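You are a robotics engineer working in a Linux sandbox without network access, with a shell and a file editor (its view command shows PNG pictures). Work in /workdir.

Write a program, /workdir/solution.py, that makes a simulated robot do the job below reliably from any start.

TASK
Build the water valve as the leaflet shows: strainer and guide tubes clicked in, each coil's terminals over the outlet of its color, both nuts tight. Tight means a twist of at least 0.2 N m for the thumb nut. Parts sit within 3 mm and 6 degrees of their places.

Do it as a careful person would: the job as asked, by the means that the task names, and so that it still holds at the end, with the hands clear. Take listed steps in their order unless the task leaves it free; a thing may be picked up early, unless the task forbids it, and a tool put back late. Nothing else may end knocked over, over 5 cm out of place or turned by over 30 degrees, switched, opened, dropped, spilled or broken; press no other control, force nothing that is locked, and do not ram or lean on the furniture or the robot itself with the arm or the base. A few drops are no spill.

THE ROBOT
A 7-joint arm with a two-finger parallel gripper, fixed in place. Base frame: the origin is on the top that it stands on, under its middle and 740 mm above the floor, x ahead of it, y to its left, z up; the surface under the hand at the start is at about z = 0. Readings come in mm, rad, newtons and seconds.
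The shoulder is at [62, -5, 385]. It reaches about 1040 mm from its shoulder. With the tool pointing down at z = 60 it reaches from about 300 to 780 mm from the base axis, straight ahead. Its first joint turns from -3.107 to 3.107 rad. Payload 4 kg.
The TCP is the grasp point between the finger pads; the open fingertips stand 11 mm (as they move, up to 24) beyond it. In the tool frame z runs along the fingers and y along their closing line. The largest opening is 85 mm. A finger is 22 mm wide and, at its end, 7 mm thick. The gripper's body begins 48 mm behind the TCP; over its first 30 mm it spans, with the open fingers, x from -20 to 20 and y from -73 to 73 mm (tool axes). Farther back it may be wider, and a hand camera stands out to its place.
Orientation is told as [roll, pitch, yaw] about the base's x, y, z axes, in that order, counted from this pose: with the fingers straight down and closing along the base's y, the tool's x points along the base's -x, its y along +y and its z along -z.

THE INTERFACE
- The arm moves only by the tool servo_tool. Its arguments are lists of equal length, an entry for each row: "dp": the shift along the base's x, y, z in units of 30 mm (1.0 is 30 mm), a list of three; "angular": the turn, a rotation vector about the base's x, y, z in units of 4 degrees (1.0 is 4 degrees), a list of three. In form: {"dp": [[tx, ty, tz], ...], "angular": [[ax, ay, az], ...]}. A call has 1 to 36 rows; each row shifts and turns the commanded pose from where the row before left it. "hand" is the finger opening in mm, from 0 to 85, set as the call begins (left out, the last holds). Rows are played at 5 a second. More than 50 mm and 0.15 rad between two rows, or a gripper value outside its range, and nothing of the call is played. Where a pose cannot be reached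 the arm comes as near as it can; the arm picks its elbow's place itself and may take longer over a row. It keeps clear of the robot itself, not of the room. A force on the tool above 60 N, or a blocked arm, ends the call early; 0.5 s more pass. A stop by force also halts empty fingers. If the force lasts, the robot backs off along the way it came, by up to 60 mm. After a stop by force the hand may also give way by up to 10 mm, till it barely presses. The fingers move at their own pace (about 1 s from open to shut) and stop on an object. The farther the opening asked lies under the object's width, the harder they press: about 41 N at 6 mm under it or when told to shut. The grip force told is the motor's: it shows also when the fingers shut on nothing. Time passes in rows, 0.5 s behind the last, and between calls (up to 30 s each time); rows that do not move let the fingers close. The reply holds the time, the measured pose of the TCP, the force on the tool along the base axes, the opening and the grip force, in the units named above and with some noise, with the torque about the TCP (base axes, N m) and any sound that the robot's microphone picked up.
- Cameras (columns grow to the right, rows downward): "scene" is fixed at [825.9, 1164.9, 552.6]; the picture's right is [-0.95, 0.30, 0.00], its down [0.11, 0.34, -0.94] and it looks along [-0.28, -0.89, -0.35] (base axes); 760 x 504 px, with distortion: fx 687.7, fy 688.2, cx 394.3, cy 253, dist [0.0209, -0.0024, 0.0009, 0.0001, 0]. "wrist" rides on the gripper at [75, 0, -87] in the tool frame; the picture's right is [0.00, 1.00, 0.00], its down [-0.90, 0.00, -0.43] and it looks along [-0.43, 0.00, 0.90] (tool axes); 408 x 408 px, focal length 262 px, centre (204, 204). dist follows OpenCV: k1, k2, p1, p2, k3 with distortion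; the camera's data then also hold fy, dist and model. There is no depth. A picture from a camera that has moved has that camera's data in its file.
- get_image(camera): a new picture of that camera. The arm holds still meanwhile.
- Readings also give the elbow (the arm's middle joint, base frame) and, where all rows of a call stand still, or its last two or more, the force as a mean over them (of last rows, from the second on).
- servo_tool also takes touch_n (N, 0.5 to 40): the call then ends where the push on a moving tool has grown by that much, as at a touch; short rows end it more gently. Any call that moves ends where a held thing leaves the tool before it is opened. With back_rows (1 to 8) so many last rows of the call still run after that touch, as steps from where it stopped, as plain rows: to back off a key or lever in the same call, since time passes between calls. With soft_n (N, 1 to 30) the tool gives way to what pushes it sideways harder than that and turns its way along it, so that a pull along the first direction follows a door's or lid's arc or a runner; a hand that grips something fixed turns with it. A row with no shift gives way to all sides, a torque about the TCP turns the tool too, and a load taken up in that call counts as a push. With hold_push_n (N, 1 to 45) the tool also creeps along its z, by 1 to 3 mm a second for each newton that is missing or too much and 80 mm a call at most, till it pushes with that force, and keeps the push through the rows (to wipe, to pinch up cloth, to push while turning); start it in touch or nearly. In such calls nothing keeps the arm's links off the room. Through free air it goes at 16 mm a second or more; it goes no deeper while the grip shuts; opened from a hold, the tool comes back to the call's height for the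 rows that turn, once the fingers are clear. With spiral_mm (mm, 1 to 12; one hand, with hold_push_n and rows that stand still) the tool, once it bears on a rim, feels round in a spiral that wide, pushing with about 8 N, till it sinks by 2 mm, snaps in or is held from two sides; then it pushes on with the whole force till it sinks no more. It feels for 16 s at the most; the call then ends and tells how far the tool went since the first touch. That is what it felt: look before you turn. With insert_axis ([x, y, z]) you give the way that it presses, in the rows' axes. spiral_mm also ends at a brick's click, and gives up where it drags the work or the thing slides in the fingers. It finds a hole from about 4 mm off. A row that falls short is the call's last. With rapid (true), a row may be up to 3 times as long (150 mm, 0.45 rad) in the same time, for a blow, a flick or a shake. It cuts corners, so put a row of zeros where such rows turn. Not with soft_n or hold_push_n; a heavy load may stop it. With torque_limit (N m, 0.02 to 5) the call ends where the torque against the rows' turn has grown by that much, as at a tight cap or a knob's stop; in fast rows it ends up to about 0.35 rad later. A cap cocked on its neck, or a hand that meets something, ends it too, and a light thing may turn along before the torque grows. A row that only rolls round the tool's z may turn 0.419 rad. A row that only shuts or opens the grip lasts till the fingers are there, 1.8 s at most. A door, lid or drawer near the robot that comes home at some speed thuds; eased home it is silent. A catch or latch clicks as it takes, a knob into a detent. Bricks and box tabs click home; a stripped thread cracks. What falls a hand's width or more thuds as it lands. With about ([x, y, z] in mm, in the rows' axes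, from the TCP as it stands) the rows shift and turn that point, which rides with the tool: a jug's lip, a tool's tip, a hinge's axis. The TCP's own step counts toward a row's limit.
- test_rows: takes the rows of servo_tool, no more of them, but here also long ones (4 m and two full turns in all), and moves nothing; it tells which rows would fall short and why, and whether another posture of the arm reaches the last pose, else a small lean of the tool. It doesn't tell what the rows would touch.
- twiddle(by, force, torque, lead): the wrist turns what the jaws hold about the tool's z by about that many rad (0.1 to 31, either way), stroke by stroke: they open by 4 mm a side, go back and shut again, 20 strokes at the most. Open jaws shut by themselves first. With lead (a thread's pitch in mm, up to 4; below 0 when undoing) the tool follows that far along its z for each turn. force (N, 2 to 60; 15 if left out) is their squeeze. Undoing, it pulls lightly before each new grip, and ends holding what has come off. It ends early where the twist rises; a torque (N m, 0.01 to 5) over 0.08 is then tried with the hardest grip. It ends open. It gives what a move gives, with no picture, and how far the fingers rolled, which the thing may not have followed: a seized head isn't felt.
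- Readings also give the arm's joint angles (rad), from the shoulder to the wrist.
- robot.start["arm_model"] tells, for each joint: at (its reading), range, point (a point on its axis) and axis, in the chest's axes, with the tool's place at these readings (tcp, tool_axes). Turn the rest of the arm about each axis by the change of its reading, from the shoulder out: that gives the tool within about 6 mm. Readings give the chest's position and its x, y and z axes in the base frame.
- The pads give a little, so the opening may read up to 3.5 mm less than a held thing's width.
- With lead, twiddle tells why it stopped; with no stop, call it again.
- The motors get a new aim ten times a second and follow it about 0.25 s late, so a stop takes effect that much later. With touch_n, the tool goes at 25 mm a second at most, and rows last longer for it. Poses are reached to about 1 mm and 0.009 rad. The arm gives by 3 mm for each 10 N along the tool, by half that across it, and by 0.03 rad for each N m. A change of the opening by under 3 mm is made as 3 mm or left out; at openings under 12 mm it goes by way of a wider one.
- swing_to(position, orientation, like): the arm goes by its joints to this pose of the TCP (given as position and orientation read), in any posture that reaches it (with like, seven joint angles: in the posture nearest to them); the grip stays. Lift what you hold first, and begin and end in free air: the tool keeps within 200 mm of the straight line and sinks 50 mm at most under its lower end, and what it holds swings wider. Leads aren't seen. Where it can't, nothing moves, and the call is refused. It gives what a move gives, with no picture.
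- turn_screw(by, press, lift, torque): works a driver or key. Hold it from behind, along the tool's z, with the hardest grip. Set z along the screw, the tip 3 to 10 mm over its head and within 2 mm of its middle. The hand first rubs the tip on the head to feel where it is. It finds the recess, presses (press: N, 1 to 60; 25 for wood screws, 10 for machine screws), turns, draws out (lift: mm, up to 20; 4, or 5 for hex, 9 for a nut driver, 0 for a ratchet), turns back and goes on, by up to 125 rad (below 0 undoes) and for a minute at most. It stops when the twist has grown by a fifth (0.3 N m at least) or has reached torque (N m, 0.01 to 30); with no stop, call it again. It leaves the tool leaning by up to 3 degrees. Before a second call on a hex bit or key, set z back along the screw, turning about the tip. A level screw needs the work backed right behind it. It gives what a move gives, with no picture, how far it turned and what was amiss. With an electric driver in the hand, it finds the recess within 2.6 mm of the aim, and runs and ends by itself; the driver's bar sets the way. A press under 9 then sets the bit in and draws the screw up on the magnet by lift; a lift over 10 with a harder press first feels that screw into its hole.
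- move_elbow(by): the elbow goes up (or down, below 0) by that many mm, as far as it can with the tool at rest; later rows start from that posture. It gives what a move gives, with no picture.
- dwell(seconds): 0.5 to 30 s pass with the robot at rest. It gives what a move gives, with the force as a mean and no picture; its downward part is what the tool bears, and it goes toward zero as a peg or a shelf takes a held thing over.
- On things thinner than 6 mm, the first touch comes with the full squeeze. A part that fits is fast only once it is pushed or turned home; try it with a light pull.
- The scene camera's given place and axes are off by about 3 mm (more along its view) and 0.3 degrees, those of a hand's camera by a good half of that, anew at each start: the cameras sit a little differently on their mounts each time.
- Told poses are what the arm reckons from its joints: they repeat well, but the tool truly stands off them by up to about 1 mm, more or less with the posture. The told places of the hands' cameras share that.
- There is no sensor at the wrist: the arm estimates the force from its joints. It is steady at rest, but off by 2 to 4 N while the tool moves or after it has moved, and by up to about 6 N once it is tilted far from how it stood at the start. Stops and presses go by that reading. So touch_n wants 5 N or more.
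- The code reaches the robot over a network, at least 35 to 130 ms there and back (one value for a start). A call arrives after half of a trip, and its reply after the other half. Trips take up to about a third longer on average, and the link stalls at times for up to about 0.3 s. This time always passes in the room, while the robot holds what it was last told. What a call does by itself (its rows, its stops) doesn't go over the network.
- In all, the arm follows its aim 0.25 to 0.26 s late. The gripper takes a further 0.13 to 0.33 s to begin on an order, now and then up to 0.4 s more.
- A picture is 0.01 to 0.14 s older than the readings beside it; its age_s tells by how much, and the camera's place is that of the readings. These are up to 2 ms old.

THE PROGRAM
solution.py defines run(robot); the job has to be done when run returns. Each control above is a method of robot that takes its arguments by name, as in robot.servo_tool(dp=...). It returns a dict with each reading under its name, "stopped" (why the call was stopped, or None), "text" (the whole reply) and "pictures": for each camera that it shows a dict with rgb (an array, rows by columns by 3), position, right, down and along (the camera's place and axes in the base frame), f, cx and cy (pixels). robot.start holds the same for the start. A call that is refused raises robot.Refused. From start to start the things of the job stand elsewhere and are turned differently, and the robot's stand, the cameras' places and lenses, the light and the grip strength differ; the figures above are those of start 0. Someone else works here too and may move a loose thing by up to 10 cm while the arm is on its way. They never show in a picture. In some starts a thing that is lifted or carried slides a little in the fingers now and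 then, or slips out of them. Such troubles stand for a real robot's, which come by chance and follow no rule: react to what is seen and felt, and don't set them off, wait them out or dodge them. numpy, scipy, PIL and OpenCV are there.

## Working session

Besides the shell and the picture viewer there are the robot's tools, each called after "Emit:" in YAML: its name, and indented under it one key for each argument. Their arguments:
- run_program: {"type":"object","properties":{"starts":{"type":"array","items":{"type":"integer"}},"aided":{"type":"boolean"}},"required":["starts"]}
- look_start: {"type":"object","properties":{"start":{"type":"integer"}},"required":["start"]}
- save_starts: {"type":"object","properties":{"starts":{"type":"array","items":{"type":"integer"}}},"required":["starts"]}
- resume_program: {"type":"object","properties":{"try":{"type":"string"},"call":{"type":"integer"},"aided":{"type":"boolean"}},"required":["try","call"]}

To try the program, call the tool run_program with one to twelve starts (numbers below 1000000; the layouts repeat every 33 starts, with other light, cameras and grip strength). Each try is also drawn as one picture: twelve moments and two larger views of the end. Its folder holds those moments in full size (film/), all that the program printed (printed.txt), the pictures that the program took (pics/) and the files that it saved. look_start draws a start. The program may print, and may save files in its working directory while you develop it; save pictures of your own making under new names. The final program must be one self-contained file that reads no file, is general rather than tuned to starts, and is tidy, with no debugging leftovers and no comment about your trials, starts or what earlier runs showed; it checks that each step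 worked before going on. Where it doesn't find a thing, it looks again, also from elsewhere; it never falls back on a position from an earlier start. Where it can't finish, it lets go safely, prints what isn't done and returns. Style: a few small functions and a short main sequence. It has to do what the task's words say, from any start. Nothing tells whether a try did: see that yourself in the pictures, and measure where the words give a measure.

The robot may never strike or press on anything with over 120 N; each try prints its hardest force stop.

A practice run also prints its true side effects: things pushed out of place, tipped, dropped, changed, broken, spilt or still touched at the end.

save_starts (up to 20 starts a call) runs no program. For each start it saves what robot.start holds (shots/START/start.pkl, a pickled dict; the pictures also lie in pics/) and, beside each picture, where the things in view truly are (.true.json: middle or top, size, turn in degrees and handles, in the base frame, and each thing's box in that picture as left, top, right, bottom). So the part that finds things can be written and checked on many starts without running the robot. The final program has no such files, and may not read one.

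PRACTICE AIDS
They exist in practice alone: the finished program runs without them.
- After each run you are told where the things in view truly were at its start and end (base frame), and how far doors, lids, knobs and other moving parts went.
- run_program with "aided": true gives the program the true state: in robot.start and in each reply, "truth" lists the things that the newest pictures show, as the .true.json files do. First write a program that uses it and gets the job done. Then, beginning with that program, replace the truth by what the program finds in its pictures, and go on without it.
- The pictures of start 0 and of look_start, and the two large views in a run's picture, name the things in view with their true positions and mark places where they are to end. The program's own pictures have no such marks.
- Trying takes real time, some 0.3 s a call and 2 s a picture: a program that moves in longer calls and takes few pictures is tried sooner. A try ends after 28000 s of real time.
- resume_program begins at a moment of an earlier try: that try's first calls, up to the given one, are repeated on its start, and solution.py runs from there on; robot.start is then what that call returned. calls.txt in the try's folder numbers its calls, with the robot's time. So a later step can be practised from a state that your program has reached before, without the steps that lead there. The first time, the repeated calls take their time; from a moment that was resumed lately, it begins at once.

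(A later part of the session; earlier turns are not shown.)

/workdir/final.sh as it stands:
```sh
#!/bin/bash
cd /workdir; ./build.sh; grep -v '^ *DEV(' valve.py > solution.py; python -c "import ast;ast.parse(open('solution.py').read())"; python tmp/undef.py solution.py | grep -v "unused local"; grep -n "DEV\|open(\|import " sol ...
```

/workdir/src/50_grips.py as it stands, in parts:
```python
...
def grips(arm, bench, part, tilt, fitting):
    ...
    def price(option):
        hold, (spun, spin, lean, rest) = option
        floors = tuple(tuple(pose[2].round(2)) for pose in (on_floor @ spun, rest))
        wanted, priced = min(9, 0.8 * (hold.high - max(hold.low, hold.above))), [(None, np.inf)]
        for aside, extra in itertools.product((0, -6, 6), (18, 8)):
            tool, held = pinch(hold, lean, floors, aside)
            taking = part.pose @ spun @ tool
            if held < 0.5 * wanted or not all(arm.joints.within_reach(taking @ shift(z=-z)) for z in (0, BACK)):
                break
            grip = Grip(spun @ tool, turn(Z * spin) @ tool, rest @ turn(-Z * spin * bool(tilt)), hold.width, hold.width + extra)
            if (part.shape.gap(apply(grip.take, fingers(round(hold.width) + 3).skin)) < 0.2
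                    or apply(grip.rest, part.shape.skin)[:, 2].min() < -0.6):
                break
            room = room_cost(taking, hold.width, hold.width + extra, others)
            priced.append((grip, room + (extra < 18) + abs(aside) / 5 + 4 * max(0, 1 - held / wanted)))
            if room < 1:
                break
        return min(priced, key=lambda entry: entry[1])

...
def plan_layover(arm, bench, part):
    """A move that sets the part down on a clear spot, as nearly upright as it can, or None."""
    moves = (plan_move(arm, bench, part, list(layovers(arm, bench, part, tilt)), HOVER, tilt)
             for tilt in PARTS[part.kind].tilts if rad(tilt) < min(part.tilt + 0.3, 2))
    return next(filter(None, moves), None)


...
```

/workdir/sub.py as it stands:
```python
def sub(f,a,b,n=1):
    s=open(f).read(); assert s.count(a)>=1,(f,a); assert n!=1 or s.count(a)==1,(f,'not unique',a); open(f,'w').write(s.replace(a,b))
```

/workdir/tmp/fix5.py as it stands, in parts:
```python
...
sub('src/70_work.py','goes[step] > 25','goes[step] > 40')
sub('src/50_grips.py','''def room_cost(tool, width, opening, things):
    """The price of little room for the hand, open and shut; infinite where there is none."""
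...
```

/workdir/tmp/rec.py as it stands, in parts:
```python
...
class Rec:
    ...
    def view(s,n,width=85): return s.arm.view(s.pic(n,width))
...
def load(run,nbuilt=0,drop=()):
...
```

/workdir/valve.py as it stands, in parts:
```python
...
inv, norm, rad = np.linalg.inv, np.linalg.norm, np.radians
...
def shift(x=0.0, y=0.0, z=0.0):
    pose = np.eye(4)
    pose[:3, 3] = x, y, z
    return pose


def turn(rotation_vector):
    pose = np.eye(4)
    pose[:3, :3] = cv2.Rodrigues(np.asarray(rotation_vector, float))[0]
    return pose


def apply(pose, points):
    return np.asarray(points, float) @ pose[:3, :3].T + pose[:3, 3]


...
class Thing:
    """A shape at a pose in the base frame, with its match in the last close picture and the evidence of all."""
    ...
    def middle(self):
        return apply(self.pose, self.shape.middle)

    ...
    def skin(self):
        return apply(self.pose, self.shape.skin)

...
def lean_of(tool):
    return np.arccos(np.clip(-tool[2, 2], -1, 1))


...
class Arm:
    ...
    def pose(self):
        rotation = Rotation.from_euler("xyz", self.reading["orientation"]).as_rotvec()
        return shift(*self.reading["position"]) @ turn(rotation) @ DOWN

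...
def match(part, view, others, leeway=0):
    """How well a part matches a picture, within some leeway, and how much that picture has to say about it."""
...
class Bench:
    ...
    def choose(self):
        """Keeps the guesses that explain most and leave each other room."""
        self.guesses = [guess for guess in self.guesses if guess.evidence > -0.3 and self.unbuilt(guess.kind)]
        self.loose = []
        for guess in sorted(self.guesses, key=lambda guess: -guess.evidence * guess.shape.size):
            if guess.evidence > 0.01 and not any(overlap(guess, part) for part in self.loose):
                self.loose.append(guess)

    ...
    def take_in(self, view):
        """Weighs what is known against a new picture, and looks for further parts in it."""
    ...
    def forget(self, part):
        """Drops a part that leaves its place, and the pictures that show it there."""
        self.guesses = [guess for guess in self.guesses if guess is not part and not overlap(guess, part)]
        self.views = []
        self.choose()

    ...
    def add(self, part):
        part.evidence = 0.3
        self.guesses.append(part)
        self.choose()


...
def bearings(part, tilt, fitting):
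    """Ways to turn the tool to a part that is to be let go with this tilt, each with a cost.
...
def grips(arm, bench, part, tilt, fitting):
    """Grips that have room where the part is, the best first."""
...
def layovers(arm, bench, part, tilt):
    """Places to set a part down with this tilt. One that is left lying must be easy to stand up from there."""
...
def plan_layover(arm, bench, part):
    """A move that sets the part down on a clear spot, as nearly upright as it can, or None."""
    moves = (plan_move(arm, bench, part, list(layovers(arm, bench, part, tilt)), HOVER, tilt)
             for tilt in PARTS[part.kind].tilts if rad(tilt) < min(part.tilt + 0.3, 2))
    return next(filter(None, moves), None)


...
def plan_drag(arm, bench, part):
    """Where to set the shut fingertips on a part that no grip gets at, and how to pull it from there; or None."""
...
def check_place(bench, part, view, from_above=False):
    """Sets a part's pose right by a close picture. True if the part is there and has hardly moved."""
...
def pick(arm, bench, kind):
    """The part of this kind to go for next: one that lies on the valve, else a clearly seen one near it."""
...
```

```bash
cd /workdir; cat src/70_work.py src/80_main.py
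```

```text
# ---------------------------------------------------------------- handling parts

def check_place(bench, part, view, from_above=False):
    """Sets a part's pose right by a close picture. True if the part is there and has hardly moved."""
    found = relocate(bench, part, view, from_above)
    same = found and norm(found.middle - part.middle) < 6 and norm(rotation_between(part.pose, found.pose)) < 0.25
    if found:
        bench.forget(part)
        part.pose = found.pose
        bench.add(part)
    else:
        print(f"the {part.kind} is not where it was seen")
        bench.lose(part)
    bench.take_in(view)
    return same


def approach(arm, bench, part, move):
    """Goes to the part and looks at it closely. True if it lies as the move was planned for."""
    arm.travel(move.way, hand=move.grip.opening)
    return (check_place(bench, part, arm.view())
            and hand_room(part.pose @ move.grip.take, move.grip.width, move.grip.opening, bench.besides(part)) > 0.3)


def take(arm, bench, part, grip):
    """Closes the fingers on the part, and notes the grip as it came out."""
    goal = part.pose @ grip.take
    arm.move(goal @ shift(z=12 - BACK))
    if arm.move(goal, touch_n=8):
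        arm.move(raised(arm.pose, 1.5))
    arrived = norm(arm.pose[:3, 3] - goal[:3, 3]) < 6
    for _ in range(2):
        if arrived and not arm.holds:
            arm.set_fingers(max(grip.width - 6, 0))
    if not arm.holds or arm.width > grip.width + 2:
        let_go(arm, grip)
        arm.joints.barred.append(goal @ shift(z=-BACK))
        bench.lose(part)
        raise Trouble(f"the fingers did not close on the {part.kind}")
    off = inv(goal) @ arm.pose
    tool = grip.tool @ shift(off[0, 3], 0, off[2, 3]) @ turn(Y * rotation_between(np.eye(4), off)[1])
    arm.load = part.kind, grip._replace(tool=tool)
    bench.forget(part)


def let_go(arm, grip):
    arm.load = None
    arm.set_fingers(grip.width + 9)
    arm.move(arm.pose @ shift(z=-BACK))


def drag(arm, bench, part):
    """Pulls a part out of a tight spot with the shut fingertips."""
    plan = plan_drag(arm, bench, part)
    if not plan:
        bench.lose(part)
        raise Trouble(f"there is no way to get at the {part.kind}")
    arm.travel(plan.way, hand=30)
    before = part.middle
    if check_place(bench, part, arm.view()):
        tool = shift(*part.middle - before) @ plan.tool
        arm.set_fingers(0)
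        arm.move(raised(tool, 8))
        arm.move(raised(tool, -5), touch_n=5)
        arm.move(raised(arm.pose, min(0.3 * (arm.reading["ft_force"][2] - 6), 0)))
        arm.move(shift(*plan.pull) @ arm.pose, touch_n=20)
        arm.move(raised(arm.pose, 8))
        arm.move(arm.pose @ shift(z=-BACK))
        bench.forget(part)
        bench.lose(part.moved(plan.pull))
        bench.fallen.add(part.kind)


def carry(arm, bench, places, height):
    """Takes the held part to the best of the places, and stays this high over it. Gives that place."""
    options = itertools.islice(roomy(arm, arm.pose, arm.load[1], places, bench.things), 12)
    place, way = plan_carry(arm, arm.pose, arm.angles, *arm.load, options, height, bench.things) or (None, None)
    arm.travel(way)
    return place


def sight(arm, bench):
    """Learns from a picture how the part now sits in the fingers. Gives the picture."""
    (kind, grip), view = arm.load, arm.view()
    part = find_in_hand(bench, arm.held, arm.pose, view, min(1, (arm.width + 1) / grip.width))
    arm.load = kind, grip._replace(tool=inv(part.pose) @ arm.pose)
    return view


def set_down(arm, bench, places):
    place = carry(arm, bench, places, HOVER)
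    sight(arm, bench)
    kind, grip = arm.load
    goal = place @ grip.rest @ grip.tool
    arm.move(raised(goal, -3), touch_n=6)
    bench.add(Thing(kind, shift(*arm.pose[:2, 3] - goal[:2, 3]) @ place @ grip.rest))
    let_go(arm, grip)


# ---------------------------------------------------------------- building

def seat(arm, kind, goal):
    """Lowers the held part into its place. True if it went in, and with a snap where it has to click."""
    def above():
        return arm.pose[2, 3] - goal[2, 3] - PROUD.get(kind, 0)

    clicks, arm.heard = kind in ("strainer", "tube"), ""
    leeway = 5 if clicks else 2.5
    arm.move(raised(goal, -1.5), touch_n=7)
    DEV("lowered", arm, goal)
    if above() > leeway:
        arm.press(10, spiral_mm=2.5)
        DEV("spiral", arm, goal)
    if not clicks or above() > leeway:
        return above() <= leeway and (kind != "nut" or above() > -5.5)
    for options in ({}, {"spiral_mm": 2.5}, {}):
        if "snap" not in arm.heard:
            arm.press(45, **options)
            DEV("pressed", arm, goal)
    return "snap" in arm.heard


def still_there(arm, grip):
    """Whether the fingers, sent back to where they have just let go of a part, close on it again."""
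    arm.move(arm.pose @ shift(z=BACK - 2), touch_n=8)
    arm.set_fingers(grip.width - 6)
    felt = arm.holds and abs(arm.width - grip.width) < 2
    let_go(arm, grip)
    return felt


def fit(arm, bench, step, places):
    """Puts the held part into the valve and looks whether it sits right. A nut that is held upright is not let go."""
    place = carry(arm, bench, places, step.entry + HOVER)
    for _ in range(3):
        view = sight(arm, bench)
        others = [arm.held, *bench.built.values(), *bench.loose]
        valve = refine(bench.valve, [view], slack(1.5, 1.5, 1, 0.2, 0.2, 0.3), others)[0]
        grip = arm.load[1]
        goal = valve.pose @ inv(bench.valve.pose) @ place @ grip.tool
        if hand_room(raised(goal, 3), grip.width, grip.width + 5, bench.things) < 0.3:
            raise Trouble(f"the {step.kind} has slid too far in the fingers")
        arm.move(raised(goal, step.entry + 3))
        if seat(arm, step.kind, goal):
            bench.built[step], arm.load = Thing(step.kind, place), None
            if step.kind != "nut" or lean_of(arm.pose) > 0.035:
                let_go(arm, grip)
            if step.kind == "plunger" and not still_there(arm, grip):
                arm.dropped = bench.built.pop(step)
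                raise Trouble("the plunger has not stayed in its place")
            if step.kind not in PROUD:
                inspect(arm, bench, [step], [arm.view()])
            return
        arm.move(raised(goal, step.entry + HOVER))
    raise Trouble(f"the {step.kind} does not go home")


def sits(part, found):
    """Whether a part was found at its place, with a margin on what the task allows."""
    rotation = rotation_between(part.pose, found.pose)
    return (norm(found.middle - part.middle) < 2.8 and found.tilt < rad(5)
            and (not has_heading(part) or abs(rotation[2]) < rad(3)))


def inspect(arm, bench, steps, views=()):
    """Looks whether the parts of these steps sit in their places. Those that don't count as loose again."""
    doubts = {step: [] for step in steps}
    for view in itertools.chain(views, side_views(arm, bench, apply(bench.valve.pose, steps[0].place))):
        for step in list(doubts):
            found = relocate(bench, bench.built[step], view)
            if found and found.score > min(CLEAR, 0.9 * PARTS[step.kind].least) and sits(bench.built[step], found):
                del doubts[step]
            elif found:
                doubts[step].append(found)
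        if not doubts:
            return
    for step, sightings in doubts.items():
        found = max(sightings, key=lambda found: found.score, default=None)
        if not found:
            print(f"the {step.kind} is not in its place")
            bench.lose(bench.built.pop(step))
            bench.fallen.add(step.kind)
        elif not sits(bench.built[step], found):
            print(f"the {bench.built.pop(step).kind} does not sit right")
            bench.add(found)


def uncovered(bench):
    """The steps whose parts sit loosely in the valve with nothing over them."""
    def fell_into(step):
        place = apply(bench.valve.pose, step.place)
        return any(part.kind == step.kind and part.tilt < 0.3 and norm((part.middle - place)[:2]) < 6 for part in bench.loose)

    steps = [step for step in STEPS if step in bench.built or fell_into(step)]
    return [step for index, step in enumerate(steps) if step in bench.built and step.kind not in PROUD and not any(
        later.place[0] == step.place[0] or "yoke" in (step.kind, later.kind) for later in steps[index + 1:])]


def best_arc(arm, bench, nut):
    """The longest run of tool poses that goes clockwise round the nut with reach and room."""
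    hold, runs = HOLDS["nut"][0], []

    def usable(pose):
        return (arm.joints.within_reach(pose) and arm.joints.posture(pose, bench.room) is not None
                and room_cost(pose, hold.width, hold.width + 12, bench.besides(nut)) < np.inf)

    for lean in rad([0, -20, 20, -30, 30]):
        tool = pinch(hold, lean, ((0, 0, 1, 0),), 0)[0]
        poses = [nut.pose @ turn(-Z * spin) @ tool for spin in rad(range(0, 720, 6))]
        runs += [list(run) for good, run in itertools.groupby(poses, usable) if good]
        if runs and not lean:
            break
    longest = max(runs, key=len, default=[])
    return longest[max(0, len(longest) // 2 - 12):][:24]


def turn_by_strokes(arm, arc):
    """Turns a nut with a leaning hand, to and fro along the arc. True once two strokes running have met the twist."""
    width, stalled = HOLDS["nut"][0].width, False
    for stroke in range(600 // len(arc)):
        level = [raised(pose, PROUD["nut"] * max(0.5 - stroke * len(arc) / 720, 0)) for pose in arc]
        arm.move(level[0])
        arm.set_fingers(width - 6)
        stopped = arm.play([raised(pose, -0.02 * row) for row, pose in enumerate(level[1:])], level[0], torque_limit=TIGHT)
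        reached = int(np.argmin([norm(rotation_between(arm.pose, pose)) for pose in arc]))
        DEV("stroke %d/%d M%s" % (reached, len(arc), arm.reading["moment"]), arm, level[reached])
        arm.set_fingers(width + 12)
        if stopped and stalled and reached < 6:
            return True
        stalled = stopped
        arm.play(level[reached::-1], level[reached])
    return False


def twiddle(arm):
    """Turns a nut with the wrist. True once the twist has risen."""
    for _ in range(4):
        if "twist" in (arm.call("twiddle", by=31, force=20, torque=TIGHT, lead=1) or ""):
            return True
    return False


def tighten(arm, bench, step):
    """Screws down a nut that sits on its stud, and looks whether it has run down. The hand may still be holding it."""
    nut = bench.built[step]
    if not arm.holds:
        arc = best_arc(arm, bench, nut)
        if len(arc) < 4:
            raise Hopeless("there is no room to turn the nut")
        start = raised(arc[0] if lean_of(arc[0]) > 0.1 else arc[len(arc) // 2], PROUD["nut"] / 2)
        arm.travel(arm.plan(start @ shift(z=-BACK), hand_skin(36), bench.things), hand=36)
        arm.move(start)
    tight = twiddle(arm) if lean_of(arm.pose) < 0.1 else turn_by_strokes(arm, arc)
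    arm.move(arm.pose @ shift(z=-BACK))
    view = arm.view()
    low, high = (edge_scores(nut.moved(Z * up), view, bench.besides(nut), square(1, 0.5))[0].max() for up in (0, PROUD["nut"]))
    DEV("nut low %.2f high %.2f" % (low, high), arm)
    if not tight or high > low + 0.05:
        raise Trouble("the nut is not tight yet")
    bench.tight.add(step)


def look_for(arm, bench, kind):
    """Looks round till all parts of this kind are known, or till there is nothing more to see."""
    if bench.missing(kind, 0.06) > 0:
        survey(arm, bench, lambda gain: gain < 2 or bench.missing(kind, 0.06) <= 0)


def on_valve(bench, part):
    return bench.floor(part.middle[None])[0] > 20


def pick(arm, bench, kind):
    """The part of this kind to go for next: one that lies on the valve, else a clearly seen one near it."""
    for _ in range(3):
        look_for(arm, bench, kind)
        parts = [part for part in bench.loose if part.kind == kind]
        if parts:
            return min(parts, key=lambda part: (not on_valve(bench, part), -min(part.evidence, 0.1),
                                                norm(part.middle - bench.valve.middle)))
        bench.fallen.add(kind)
        bench.unseen += 0.5
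    raise Hopeless(f"no {kind} was found")


def advance(arm, bench, step):
    """Fits a part for the step, or sets it down or drags it so that it is easier to fit."""
    part = pick(arm, bench, step.kind)
    if part.score < CLEAR and ("coil" in part.kind or part.kind in bench.fallen or toppled(part)):
        with contextlib.suppress(Trouble):
            check_place(bench, part, look_down(arm, bench, part.middle), from_above=True)
    if part not in bench.loose:
        return
    may_lean = part.kind == "plunger" and on_valve(bench, part)
    fitting = None if may_lean else plan_fitting(arm, bench, part, step)
    move = fitting or plan_layover(arm, bench, part)
    if not move:
        drag(arm, bench, part)
    elif approach(arm, bench, part, move):
        take(arm, bench, part, move.grip)
        if fitting:
            fit(arm, bench, step, move.places)
        else:
            set_down(arm, bench, move.places)


def free_hand(arm, bench):
    """Sets down what the hand still holds: on a clear spot if it can get to one, else right where it is."""
    if arm.load:
        with contextlib.suppress(Trouble):
            set_down(arm, bench, list(layovers(arm, bench, arm.held, 0)))
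    if arm.load:
        arm.move(raised(arm.pose, -arm.held.skin[:, 2].min()), touch_n=6)
        arm.dropped = arm.held
        let_go(arm, arm.load[1])
        arm.joints.barred.append(arm.pose)


def recover(arm, bench):
    """After a mishap: frees the hand, finds what it has lost, and if that was near the valve, looks what still sits there."""
    near = norm((arm.pose[:3, 3] - bench.valve.middle)[:2]) < 140
    free_hand(arm, bench)
    lost, arm.dropped = arm.dropped, None
    if lost:
        bench.lose(lost)
        bench.fallen.add(lost.kind)
        arm.rise(arm.pose[2, 3] + 50)
        look_for(arm, bench, lost.kind)
    if near and uncovered(bench):
        inspect(arm, bench, uncovered(bench))


def open_steps(bench):
    return [step for step in STEPS if step not in bench.built or step.kind == "nut" and step not in bench.tight]


def build(arm, bench):
    """Works on the first step that is not done, till all are or one of them has had too many goes."""
    goes, shaken = collections.Counter(), False
    while open_steps(bench):
        step = open_steps(bench)[0]
        DEV(step, arm, bench)
        goes[step] += 1
        if goes[step] > 40:
            raise Hopeless(f"the {step.kind} could not be fitted")
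        try:
            if shaken:
                recover(arm, bench)
            elif step in bench.built:
                tighten(arm, bench, step)
            else:
                advance(arm, bench, step)
            shaken = False
        except Trouble as trouble:
            print(trouble)
            shaken = True


def withdraw(arm, bench):
    """Leaves the hand empty and well above the table."""
    with contextlib.suppress(Trouble):
        free_hand(arm, bench)
    with contextlib.suppress(Trouble):
        arm.load = None
        arm.set_fingers(min(arm.width + 12, 85))
        arm.rise(230)


def run(robot):
    arm, bench = Arm(robot), None
    try:
        bench = set_up(arm)
        survey(arm, bench, lambda gain: all_found(bench, gain))
        build(arm, bench)
    except Exception as reason:
        print(f"stopping: {reason}")
    withdraw(arm, bench)
    left = open_steps(bench) if bench else STEPS
    print("not done: " + ", ".join(step.kind for step in left) if left else "the valve is built")
```

```bash
cd /workdir; cat src/40_find.py; cat tmp/rec.py
```

```text
# ---------------------------------------------------------------- finding things

def best_shifts(guesses, view, shifts, others=(), blur=1.0, spacing=3.0):
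    """The guesses, each shifted to where its edges lie best on the picture's; those that explain most come first."""
    tried = []
    for guess in guesses:
        scores, _, count = edge_scores(guess, view, others, apply(turn(Z * heading(guess.pose[:, 0])), shifts), blur, spacing)
        offset = apply(turn(Z * heading(guess.pose[:, 0])), shifts[scores.argmax()])
        tried.append(((scores.max() - 0.15) * count, guess.moved(offset)))
    return [thing for gain, thing in sorted(tried, key=lambda entry: -entry[0]) if gain > 0]


def clearest(things, view, play):
    """Refines the things and gives the one that fits best, if it fits well."""
    fitted = [refine(thing, [view], play)[0] for thing in things]
    rated = [(np.sqrt(share) * scores[0], thing) for thing in fitted for scores, share, _ in [edge_scores(thing, view)]]
    score, thing = max(rated, key=lambda entry: entry[0], default=(0, None))
    return thing if score > 0.3 else None


def find_valve(view):
    """Tries the valve's body at every blue or green spot, taking that for one of its outlets."""
    red, green, blue = np.log(view.smooth + 20).transpose(2, 0, 1)
    masks = {"green": green - np.maximum(red, blue) > 0.08, "blue": (blue - red > 0.4) & (blue > green)}
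    guesses = [Thing("valve", shift(*spot[:2]) @ turn(Z * yaw) @ shift(-SEATS[colour], 39))
               for colour, mask in masks.items() for spot in view.ground(blobs(mask), 17) if 150 < norm(spot[:2]) < 850
               for yaw in rad(np.arange(0, 360, 5))]
    facing = [guess for guess in guesses if guess.pose[:3, 1] @ unit(guess.pose[:3, 3]) > -0.1]
    return clearest(best_shifts(facing, view, square(9, 3))[:6], view, slack(10, 10, yaw=5))


def find_near(thing, view, reach, step, angle):
    """Looks for a large thing about a guess of its pose, so many mm and degrees to either side."""
    guesses = [thing.moved(0, Z * yaw) for yaw in rad(np.arange(-angle, angle + 1, 2))]
    return clearest(best_shifts(guesses, view, square(reach, step), blur=1.2)[:2], view, slack(10, 10, yaw=5))


def toppled(part):
    """Whether it is a plunger on its side. Its bright end then mirrors the table, and only the black tip tells its way."""
    return part.kind == "plunger" and part.tilt > 1


def paint_score(part, view, others):
    """How well the picture has the part's colours where the part would show them."""
    shares = []
    for paint, points in part.shape.paints[:1 if toppled(part) else None]:
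        points = apply(part.pose, points)
        points = points[view.sees(points, [part, *others])]
        if len(points) > 5:
            shares.append(sample(view.paints[paint], view.project(points)).mean())
    return np.mean(shares) if shares else 0.3


def match(part, view, others, leeway=0):
    """How well a part matches a picture, within some leeway, and how much that picture has to say about it."""
    size = view.pixel_size(part.middle)
    if size > 2.2 or not view.sees(apply(part.pose, part.shape.skin[::40])).any():
        return 0.0, 0.0
    shifts = square(leeway, 0.7 * size)
    scores, share, _ = edge_scores(part, view, others, shifts)
    paint = paint_score(part.moved(shifts[scores.argmax()]), view, others)
    return scores.max() * (0.3 + 0.7 * ramp(paint, 0, 0.6)), ramp(share, 0.3, 1) ** 2 / max(size, 0.7) ** 2


@functools.cache
def resting(kind, tilt):
    """The part's pose as it rests over the origin with its axis tilted by so many degrees."""
    pose = turn(X * rad(tilt))
    lowest = apply(pose @ turn(Z * np.pi), SHAPES[kind].skin)[:, 2].min()
    return shift(*-apply(pose, SHAPES[kind].middle)[:2], -lowest) @ pose


def has_heading(part):
    return part.kind in ("yoke", "holder") or "coil" in part.kind or 0.1 < part.tilt < 3


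def spots(view, kind, known, fallen):
    """Pixels, the likeliest first, with this colour and with edges in several directions, outside the known things."""
    free = view.free.copy()
    for thing in known:
        on_plate = thing.kind in ("valve", "holder") and SHAPES[kind].size < 25
        view.cover(free, thing.shape.pieces[int(on_plate):], thing.pose, 3)
    paints = {paint for paint, _ in SHAPES[kind].paints} if fallen and PARTS[kind].paint else {PARTS[kind].paint}
    colour = functools.reduce(np.maximum, (view.paints.get(paint, 1) for paint in paints))
    field = view.edge_field(0) * (ramp(norm(view.edge_field(0), axis=2), 0.25, 0.6) * free)[..., None]
    size = 4 / view.pixel_size(view.ground(view.centre, 0))
    corner = cv2.GaussianBlur(norm(field, axis=2), (0, 0), size) - norm(cv2.GaussianBlur(field, (0, 0), size), axis=2)
    level = cv2.GaussianBlur(corner * free * colour, (0, 0), size)
    while level.max() > 0.025:
        pixel = cv2.minMaxLoc(level)[3]
        cv2.circle(level, pixel, round(5 * size), 0, -1)
        yield np.array(pixel)


def overlap(one, other):
    """Whether two things claim the same room. A doubtful one must also keep out of a larger loose one's bounds."""
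    small, large = sorted((one, other), key=lambda thing: thing.shape.size)
    if norm(small.middle - large.middle) > small.shape.size + large.shape.size:
        return False
    doubtful = small.kind == large.kind or small.evidence < 0.25 and large.evidence > 0
    return (doubtful and large.shape.bounds.distance(apply(inv(large.pose), small.middle)) < 0
            or min(clearance(small.skin[::4], [large], 1), clearance(large.skin[::4], [small], 1)) < -2.5)


class Bench:
    """What is known of the things on the table."""

    def __init__(self, valve, leaflet):
        self.valve, self.built, self.tight, self.loose = valve, {}, set(), []
        self.room = [leaflet, Thing("prop", leaflet.pose), Thing("wall", leaflet.pose),
                     Thing("stand", np.eye(4)), Thing("mast", np.eye(4))]
        self.guesses, self.views, self.fallen = [], [], set()
        # The field is watched in wide cells on the table and in small ones on the valve, which want a closer look.
        wide = apply(valve.pose, square(600, 40)) * (1, 1, 0) + Z * 15
        wide = np.array([cell for cell in wide[self.within(wide, 0.94)] if clearance(cell[None], self.room) > 10])
        small = apply(valve.pose, [(x, y, 0) for x in range(-108, 109, 18) for y in range(-54, 73, 18)])
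        self.cells = np.vstack([wide, small + np.outer(self.floor(small) + 5, Z)])
        self.near = np.repeat([370, 240], [len(wide), len(small)])
        self.unseen = np.repeat([1, 0.25], [len(wide), len(small)])

    @property
    def assembly(self):
        return [self.valve, *self.built.values()]

    @property
    def things(self):
        return self.assembly + self.room + self.loose

    def within(self, points, share=1.0):
        """Whether points lie in the field about the valve in which parts are looked for, or in its inner share."""
        return norm(apply(inv(self.valve.pose), points)[..., :2] / (560, 390), 4, axis=-1) < share

    def besides(self, part):
        return [thing for thing in self.things if thing is not part and (thing not in self.loose or not overlap(thing, part))]

    def floor(self, points):
        """The height of the table, the valve or the holder's plate under each of the points."""
        heights = np.zeros(len(points))
        for thing in self.assembly + [part for part in self.loose if part.kind == "holder"]:
            for piece in thing.shape.pieces[:1 if thing.kind == "holder" else None]:
                pose = thing.pose @ piece.pose
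                z = apply(pose, piece.hull)[:, 2]
                over = piece.distance(apply(inv(pose), points * (1, 1, 0) + Z * z.mean())) <= 0
                heights = np.maximum(heights, over * z.max())
        return heights

    def coverage(self, camera):
        """How well a camera shows each cell of the field."""
        seen = camera.sees(self.cells, self.assembly + self.room)
        return seen * ramp(norm(self.cells - camera.eye, axis=1) / self.near, 1.45, 1)

    def weigh(self, part, view):
        score, weight = match(part, view, self.besides(part), leeway=3)
        part.evidence = min(part.evidence + weight * (score - PARTS[part.kind].least), 0.6)
        return score

    def rests(self, view, kind, pixel):
        """The ways in which a part of this kind may rest at this pixel, but for its heading."""
        spec, heights = PARTS[kind], np.arange(0, 100 if kind in self.fallen else 5, 1.5)
        for tilt in spec.tilts[:None if kind in self.fallen else spec.usual]:
            rolls = np.linspace(76, 284, 7) if tilt == 90 and "coil" in kind else [0]
            parts = [Thing(kind, resting(kind, tilt) @ turn(Z * roll)) for roll in rad(rolls)]
            under = self.floor(view.ground(pixel, heights[:, None] + parts[0].middle[2])) * (kind != "holder")
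            for floor in set(under[abs(under - heights) < 1].round()) or [0]:
                yield [part.moved((*view.ground(pixel, part.middle[2] + floor)[:2], floor)) for part in parts], floor

    def search(self, view, kind, pixel):
        """The best match near this pixel for each way in which a part of this kind may rest."""
        for parts, floor in self.rests(view, kind, pixel):
            size, others = view.pixel_size(parts[0].middle), self.assembly if kind in self.fallen else ()
            others = [thing for thing in others if norm(thing.middle - parts[0].middle) < thing.shape.size + 30]
            if SHAPES[kind].size > 50:
                shifts = np.array([(x, y, 0) for x in np.arange(-96, 97, 4) for y in np.arange(-21, 22, 3)])
                guesses = [parts[0].moved(0, Z * yaw) for yaw in rad(np.arange(0, 180 if kind == "yoke" else 360, 4))]
                guesses = best_shifts(guesses, view, shifts, blur=1.5, spacing=7)[:3]
                guesses = best_shifts(guesses, view, square(3, size))
            else:
                yaws = rad(np.arange(0, 360 if has_heading(parts[0]) else 1, 15))
                guesses = [part.moved(0, Z * yaw) for part in parts for yaw in yaws]
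                guesses = best_shifts(guesses, view, square(16, max(1.7 * size, 1.5)))
            for guess in guesses[:1]:
                step = (self.floor(guess.middle[None])[0] - floor) * (kind != "holder")
                guess = guess.moved(Z * step * (abs(step) < 5))
                yield refine(guess, [view], slack(4, 4, yaw=8 * has_heading(guess)), others)[0]

    def choose(self):
        """Keeps the guesses that explain most and leave each other room."""
        self.guesses = [guess for guess in self.guesses if guess.evidence > -0.3 and self.unbuilt(guess.kind)]
        self.loose = []
        for guess in sorted(self.guesses, key=lambda guess: -guess.evidence * guess.shape.size):
            if guess.evidence > 0.01 and not any(overlap(guess, part) for part in self.loose):
                self.loose.append(guess)

    def unbuilt(self, kind):
        return PARTS[kind].count - sum(step.kind == kind for step in self.built)

    def missing(self, kind, evidence=0.2):
        return self.unbuilt(kind) - sum(part.kind == kind and part.evidence > evidence for part in self.loose)

    def take_in(self, view):
        """Weighs what is known against a new picture, and looks for further parts in it."""
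        view = view.without(self.assembly)
        self.views = self.views[-12:] + [view]
        self.unseen *= 0.2 ** self.coverage(view)
        scores = {guess: self.weigh(guess, view) for guess in self.guesses}
        self.choose()
        for kind in PARTS:
            fallen = kind in self.fallen
            known = [part for part in self.loose if part.evidence > 0.2 or scores.get(part, 1) > PARTS[part.kind].least + 0.1]
            known = [part for part in known if part.kind != "holder"] if fallen else known + self.assembly
            for pixel in itertools.islice(spots(view, kind, known + self.room, fallen), 12 * (self.missing(kind) > 0)):
                place, fresh = view.ground(pixel, 12), [p for p in self.loose if p.kind == kind and p not in scores]
                if view.pixel_size(place) < 2 and self.within(place, 1 + 0.3 * fallen) and clearance(place[None], fresh, 20) > 15:
                    for part in self.search(view, kind, pixel):
                        if not any(overlap(part, thing) for thing in self.assembly + self.room):
                            self.consider(part, view)
            if fallen and self.missing(kind) > 0:
                self.try_seats(kind, view)

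    def try_seats(self, kind, view):
        """Looks whether a part has fallen right into an empty place of its kind."""
        for step in STEPS:
            if step.kind == kind and step not in self.built:
                part = Thing(kind, raised(self.valve.pose @ shift(*step.place), PROUD.get(kind, 0)))
                guesses = [part.moved(0, Z * yaw) for yaw in rad(range(0, 360 if "coil" in kind else 1, 10))]
                for guess in best_shifts(guesses, view, square(1, 1), self.assembly)[:1]:
                    self.consider(guess, view)

    def consider(self, part, view):
        score, weight = match(part, view, self.besides(part))
        if weight and score > PARTS[part.kind].least - 0.04:
            for earlier in self.views:
                self.weigh(part, earlier)
            self.guesses.append(part)
            self.choose()

    def forget(self, part):
        """Drops a part that leaves its place, and the pictures that show it there."""
        self.guesses = [guess for guess in self.guesses if guess is not part and not overlap(guess, part)]
        self.views = []
        self.choose()

    def lose(self, part):
        """Notes that a part is to be looked for about the place where it was."""
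        self.forget(part)
        self.unseen += 3 * np.exp(-(norm((self.cells - part.middle)[:, :2], axis=1) / 130) ** 2)

    def add(self, part):
        part.evidence = 0.3
        self.guesses.append(part)
        self.choose()
"""offline reconstruction of an unlogged run from its pictures"""
from offv import *
import valve as M, json, glob, types, time
M.DEV=lambda *a:None
class Rec:
    def __init__(s,run):
        s.run=run; s.st=start(int(run.split('start')[1])); s.arm=Arm(types.SimpleNamespace(start=s.st,Refused=KeyError))
        s.mount=inv(s.arm.pose)@Camera(s.st['pictures']['wrist']).pose
    def pic(s,n,width=85):
        p=json.load(open(f'/workdir/runs/{s.run}/pics/{n:03d}_wrist.json')); p['rgb']=cv2.imread(f'/workdir/runs/{s.run}/pics/{n:03d}_wrist.png')[...,::-1].copy()
        tool=Camera(p).pose@inv(s.mount); q=s.arm.joints.posture(tool,[])
        s.arm.reading={**s.st,'position':tool[:3,3].tolist(),'orientation':Rotation.from_matrix((tool@DOWN)[:3,:3]).as_euler('xyz').tolist(),'width':width,'joint angles':(q if q is not None else s.arm.joints.rough(tool)).tolist()}
        return p
    def view(s,n,width=85): return s.arm.view(s.pic(n,width))
    def set_up(s,ns):
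        it=iter(ns); old=M.go_to_any; M.go_to_any=lambda *a:None
        s.arm.robot.get_image=lambda camera:{'pictures':{'wrist':s.pic(next(it))}}
        s.bench=set_up(s.arm); M.go_to_any=old; return s.bench
def show(b): print([f'{t.kind}{t.middle.round()} t{np.degrees(t.tilt):.0f} e{t.evidence:.2f}' for t in b.loose])
def load(run,nbuilt=0,drop=()):
    r=Rec(run); r.arm.offset,r.arm.wood,vp,lp,G=pickle.load(open(f'/workdir/tmp/s_{run}.pkl','rb'))
    b=Bench(Thing('valve',vp),Thing('leaflet',lp))
    for k,p,e in G:
        t=Thing(k,p); t.evidence=e
        if not any(norm(t.middle[:2]-d)<25 for d in drop): b.guesses.append(t)
    for s in STEPS[:nbuilt]: b.built[s]=Thing(s.kind,vp@shift(*s.place))
    b.choose(); b.unseen*=0.03; r.bench=b; return r,b
```

```bash
cd /workdir; export PYTHONPATH=$PYTHONPATH:tmp; cat > tmp/r9.py <<'E'
from rec import *
r,b=load('029_start1022',11); arm=r.arm
b.guesses=[t for t in b.guesses if t.kind!='green coil']; b.fallen.add('green coil'); b.choose()
for n in (457,460,463):
    b.take_in(r.view(n,85 if n>457 else 25))
p=pick(arm,b,'green coil'); v=r.view(473); print(check_place(b,p,v,True),p.middle,np.degrees(p.tilt),match(p,v,[]))
pickle.dump(p.pose,open('tmp/p1022.pkl','wb'))
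print(p.pose.round(2), p.skin[:,2].min())
for tilt in (0,90,115):
    t0=time.time(); g=list(itertools.islice(grips(arm,b,p,tilt,False),50)); print(tilt,len(list(bearings(p,tilt,False))),len(g),len(list(layovers(arm,b,p,tilt))),round(time.time()-t0))
t0=time.time(); d=plan_drag(arm,b,p); print(d and d.pull, time.time()-t0)
rng=np.random.default_rng(0)
for xy in [(400,-150),(450,-200),(330,-150)]:
    for yaw in range(0,360,60):
        b.forget(p); p=Thing(p.kind,shift(*xy)@turn(Z*rad(yaw))@shift(*-p.middle[:2])@p.pose); b.add(p)
        t0=time.time(); m=plan_layover(arm,b,p)
        print(xy,yaw,round(time.time()-t0),m and (np.degrees(lean_of(p.pose@m.grip.take)).round(),np.degrees(lean_of(m.grip.rest@m.grip.tool)).round(),m.grip.rest[2,2].round(2)))
E
timeout 570 python tmp/r9.py
```

```text
True [245.21 -46.39  19.29] 115.0 (np.float64(0.6979767745750105), np.float64(2.0408163265306127))
[[  0.09  -0.42  -0.9  257.62]
 [ -1.    -0.04  -0.08 -45.23]
 [  0.     0.91  -0.42  25.1 ]
 [  0.     0.     0.     1.  ]] -5.32011258641187
0 38 0 96 1
90 218 0 23 1
115 258 0 23 1
[ 57.96 -15.53   0.  ] 0.4946563243865967
(400, -150) 0 1 (np.float64(52.0), np.float64(65.0), np.float64(1.0))
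(400, -150) 60 0 (np.float64(65.0), np.float64(50.0), np.float64(1.0))
(400, -150) 120 1 None
(400, -150) 180 1 (np.float64(52.0), np.float64(65.0), np.float64(1.0))
(400, -150) 240 1 None
(400, -150) 300 1 None
(450, -200) 0 1 None
(450, -200) 60 1 (np.float64(45.0), np.float64(70.0), np.float64(1.0))
(450, -200) 120 1 (np.float64(65.0), np.float64(50.0), np.float64(1.0))
(450, -200) 180 1 None
(450, -200) 240 1 (np.float64(65.0), np.float64(50.0), np.float64(1.0))
(450, -200) 300 1 (np.float64(65.0), np.float64(50.0), np.float64(1.0))
(330, -150) 0 1 (np.float64(62.0), np.float64(55.0), np.float64(1.0))
(330, -150) 60 1 (np.float64(55.0), np.float64(60.0), np.float64(1.0))
(330, -150) 120 2 None
(330, -150) 180 1 (np.float64(62.0), np.float64(55.0), np.float64(1.0))
(330, -150) 240 1 (np.float64(55.0), np.float64(60.0), np.float64(1.0))
(330, -150) 300 2 None
```

```bash
cd /workdir; export PYTHONPATH=$PYTHONPATH:tmp; python - <<'E'
from sub import sub
sub('src/50_grips.py',"""                    or apply(grip.rest, part.shape.skin)[:, 2].min() < -0.6):""","""                    or any(apply(grip.rest, points)[:, 2].min() < -0.6 for _, points in part.shape.paints)):""")
E
./final.sh; timeout 570 python tmp/r9.py
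```

```text
unused globals {'run', 'coil_shape'}
7:import collections
8:import contextlib
9:import copy
10:import functools
11:import heapq
12:import itertools
14:import cv2
15:import numpy as np
16:from scipy.spatial.transform import Rotation
 1859 11737 93558 solution.py
1
True [245.21 -46.39  19.29] 115.0 (np.float64(0.6979767745750105), np.float64(2.0408163265306127))
[[  0.09  -0.42  -0.9  257.62]
 [ -1.    -0.04  -0.08 -45.23]
 [  0.     0.91  -0.42  25.1 ]
 [  0.     0.     0.     1.  ]] -5.32011258641187
0 38 0 96 1
90 218 0 23 1
115 258 50 23 1
[ 57.96 -15.53   0.  ] 0.5022354125976562
(400, -150) 0 1 (np.float64(52.0), np.float64(65.0), np.float64(1.0))
(400, -150) 60 0 (np.float64(65.0), np.float64(50.0), np.float64(1.0))
(400, -150) 120 1 None
(400, -150) 180 1 (np.float64(52.0), np.float64(65.0), np.float64(1.0))
(400, -150) 240 1 None
(400, -150) 300 1 None
(450, -200) 0 1 None
(450, -200) 60 1 (np.float64(45.0), np.float64(70.0), np.float64(1.0))
(450, -200) 120 1 (np.float64(65.0), np.float64(50.0), np.float64(1.0))
(450, -200) 180 1 None
(450, -200) 240 1 (np.float64(65.0), np.float64(50.0), np.float64(1.0))
(450, -200) 300 1 (np.float64(65.0), np.float64(50.0), np.float64(1.0))
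(330, -150) 0 1 (np.float64(62.0), np.float64(55.0), np.float64(1.0))
(330, -150) 60 1 (np.float64(55.0), np.float64(60.0), np.float64(1.0))
(330, -150) 120 2 None
(330, -150) 180 1 (np.float64(62.0), np.float64(55.0), np.float64(1.0))
(330, -150) 240 1 (np.float64(55.0), np.float64(60.0), np.float64(1.0))
(330, -150) 300 2 None
```

```bash
cd /workdir; export PYTHONPATH=$PYTHONPATH:tmp; python - <<'E'
from sub import sub
sub('src/50_grips.py',"min(part.tilt + 0.3, 2))","min(part.tilt + 0.3, 2.1))")
E
./final.sh >/dev/null; timeout 570 python tmp/r9.py; awk 'length>130{print FILENAME": "FNR}' solution.py
```

```text
True [245.21 -46.39  19.29] 115.0 (np.float64(0.6979767745750105), np.float64(2.0408163265306127))
[[  0.09  -0.42  -0.9  257.62]
 [ -1.    -0.04  -0.08 -45.23]
 [  0.     0.91  -0.42  25.1 ]
 [  0.     0.     0.     1.  ]] -5.32011258641187
0 38 0 96 1
90 218 0 23 1
115 258 50 23 1
[ 57.96 -15.53   0.  ] 0.4990401268005371
(400, -150) 0 1 (np.float64(52.0), np.float64(65.0), np.float64(1.0))
(400, -150) 60 0 (np.float64(65.0), np.float64(50.0), np.float64(1.0))
(400, -150) 120 2 (np.float64(25.0), np.float64(25.0), np.float64(-0.42))
(400, -150) 180 1 (np.float64(52.0), np.float64(65.0), np.float64(1.0))
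(400, -150) 240 2 (np.float64(0.0), np.float64(0.0), np.float64(-0.42))
(400, -150) 300 2 (np.float64(25.0), np.float64(25.0), np.float64(-0.42))
(450, -200) 0 1 (np.float64(0.0), np.float64(0.0), np.float64(-0.42))
(450, -200) 60 1 (np.float64(45.0), np.float64(70.0), np.float64(1.0))
(450, -200) 120 1 (np.float64(65.0), np.float64(50.0), np.float64(1.0))
(450, -200) 180 1 (np.float64(0.0), np.float64(0.0), np.float64(-0.42))
(450, -200) 240 1 (np.float64(65.0), np.float64(50.0), np.float64(1.0))
(450, -200) 300 1 (np.float64(65.0), np.float64(50.0), np.float64(1.0))
(330, -150) 0 1 (np.float64(62.0), np.float64(55.0), np.float64(1.0))
(330, -150) 60 1 (np.float64(55.0), np.float64(60.0), np.float64(1.0))
(330, -150) 120 2 (np.float64(0.0), np.float64(0.0), np.float64(-0.42))
(330, -150) 180 1 (np.float64(62.0), np.float64(55.0), np.float64(1.0))
(330, -150) 240 1 (np.float64(55.0), np.float64(60.0), np.float64(1.0))
(330, -150) 300 2 (np.float64(0.0), np.float64(0.0), np.float64(-0.42))
solution.py: 1323
```

```bash
cd /workdir; cp solution.py old/final_031.py; rm -rf old/src_031; cp -r src old/src_031; sed -n 1323p solution.py
```

```text
    costs = [3 * lean_of(tool) + norm(np.cross(top - tool[:3, 3], tool[:3, 2])) / 7 + way_cost(arm, arm.pose, tool) for tool in tools]
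```

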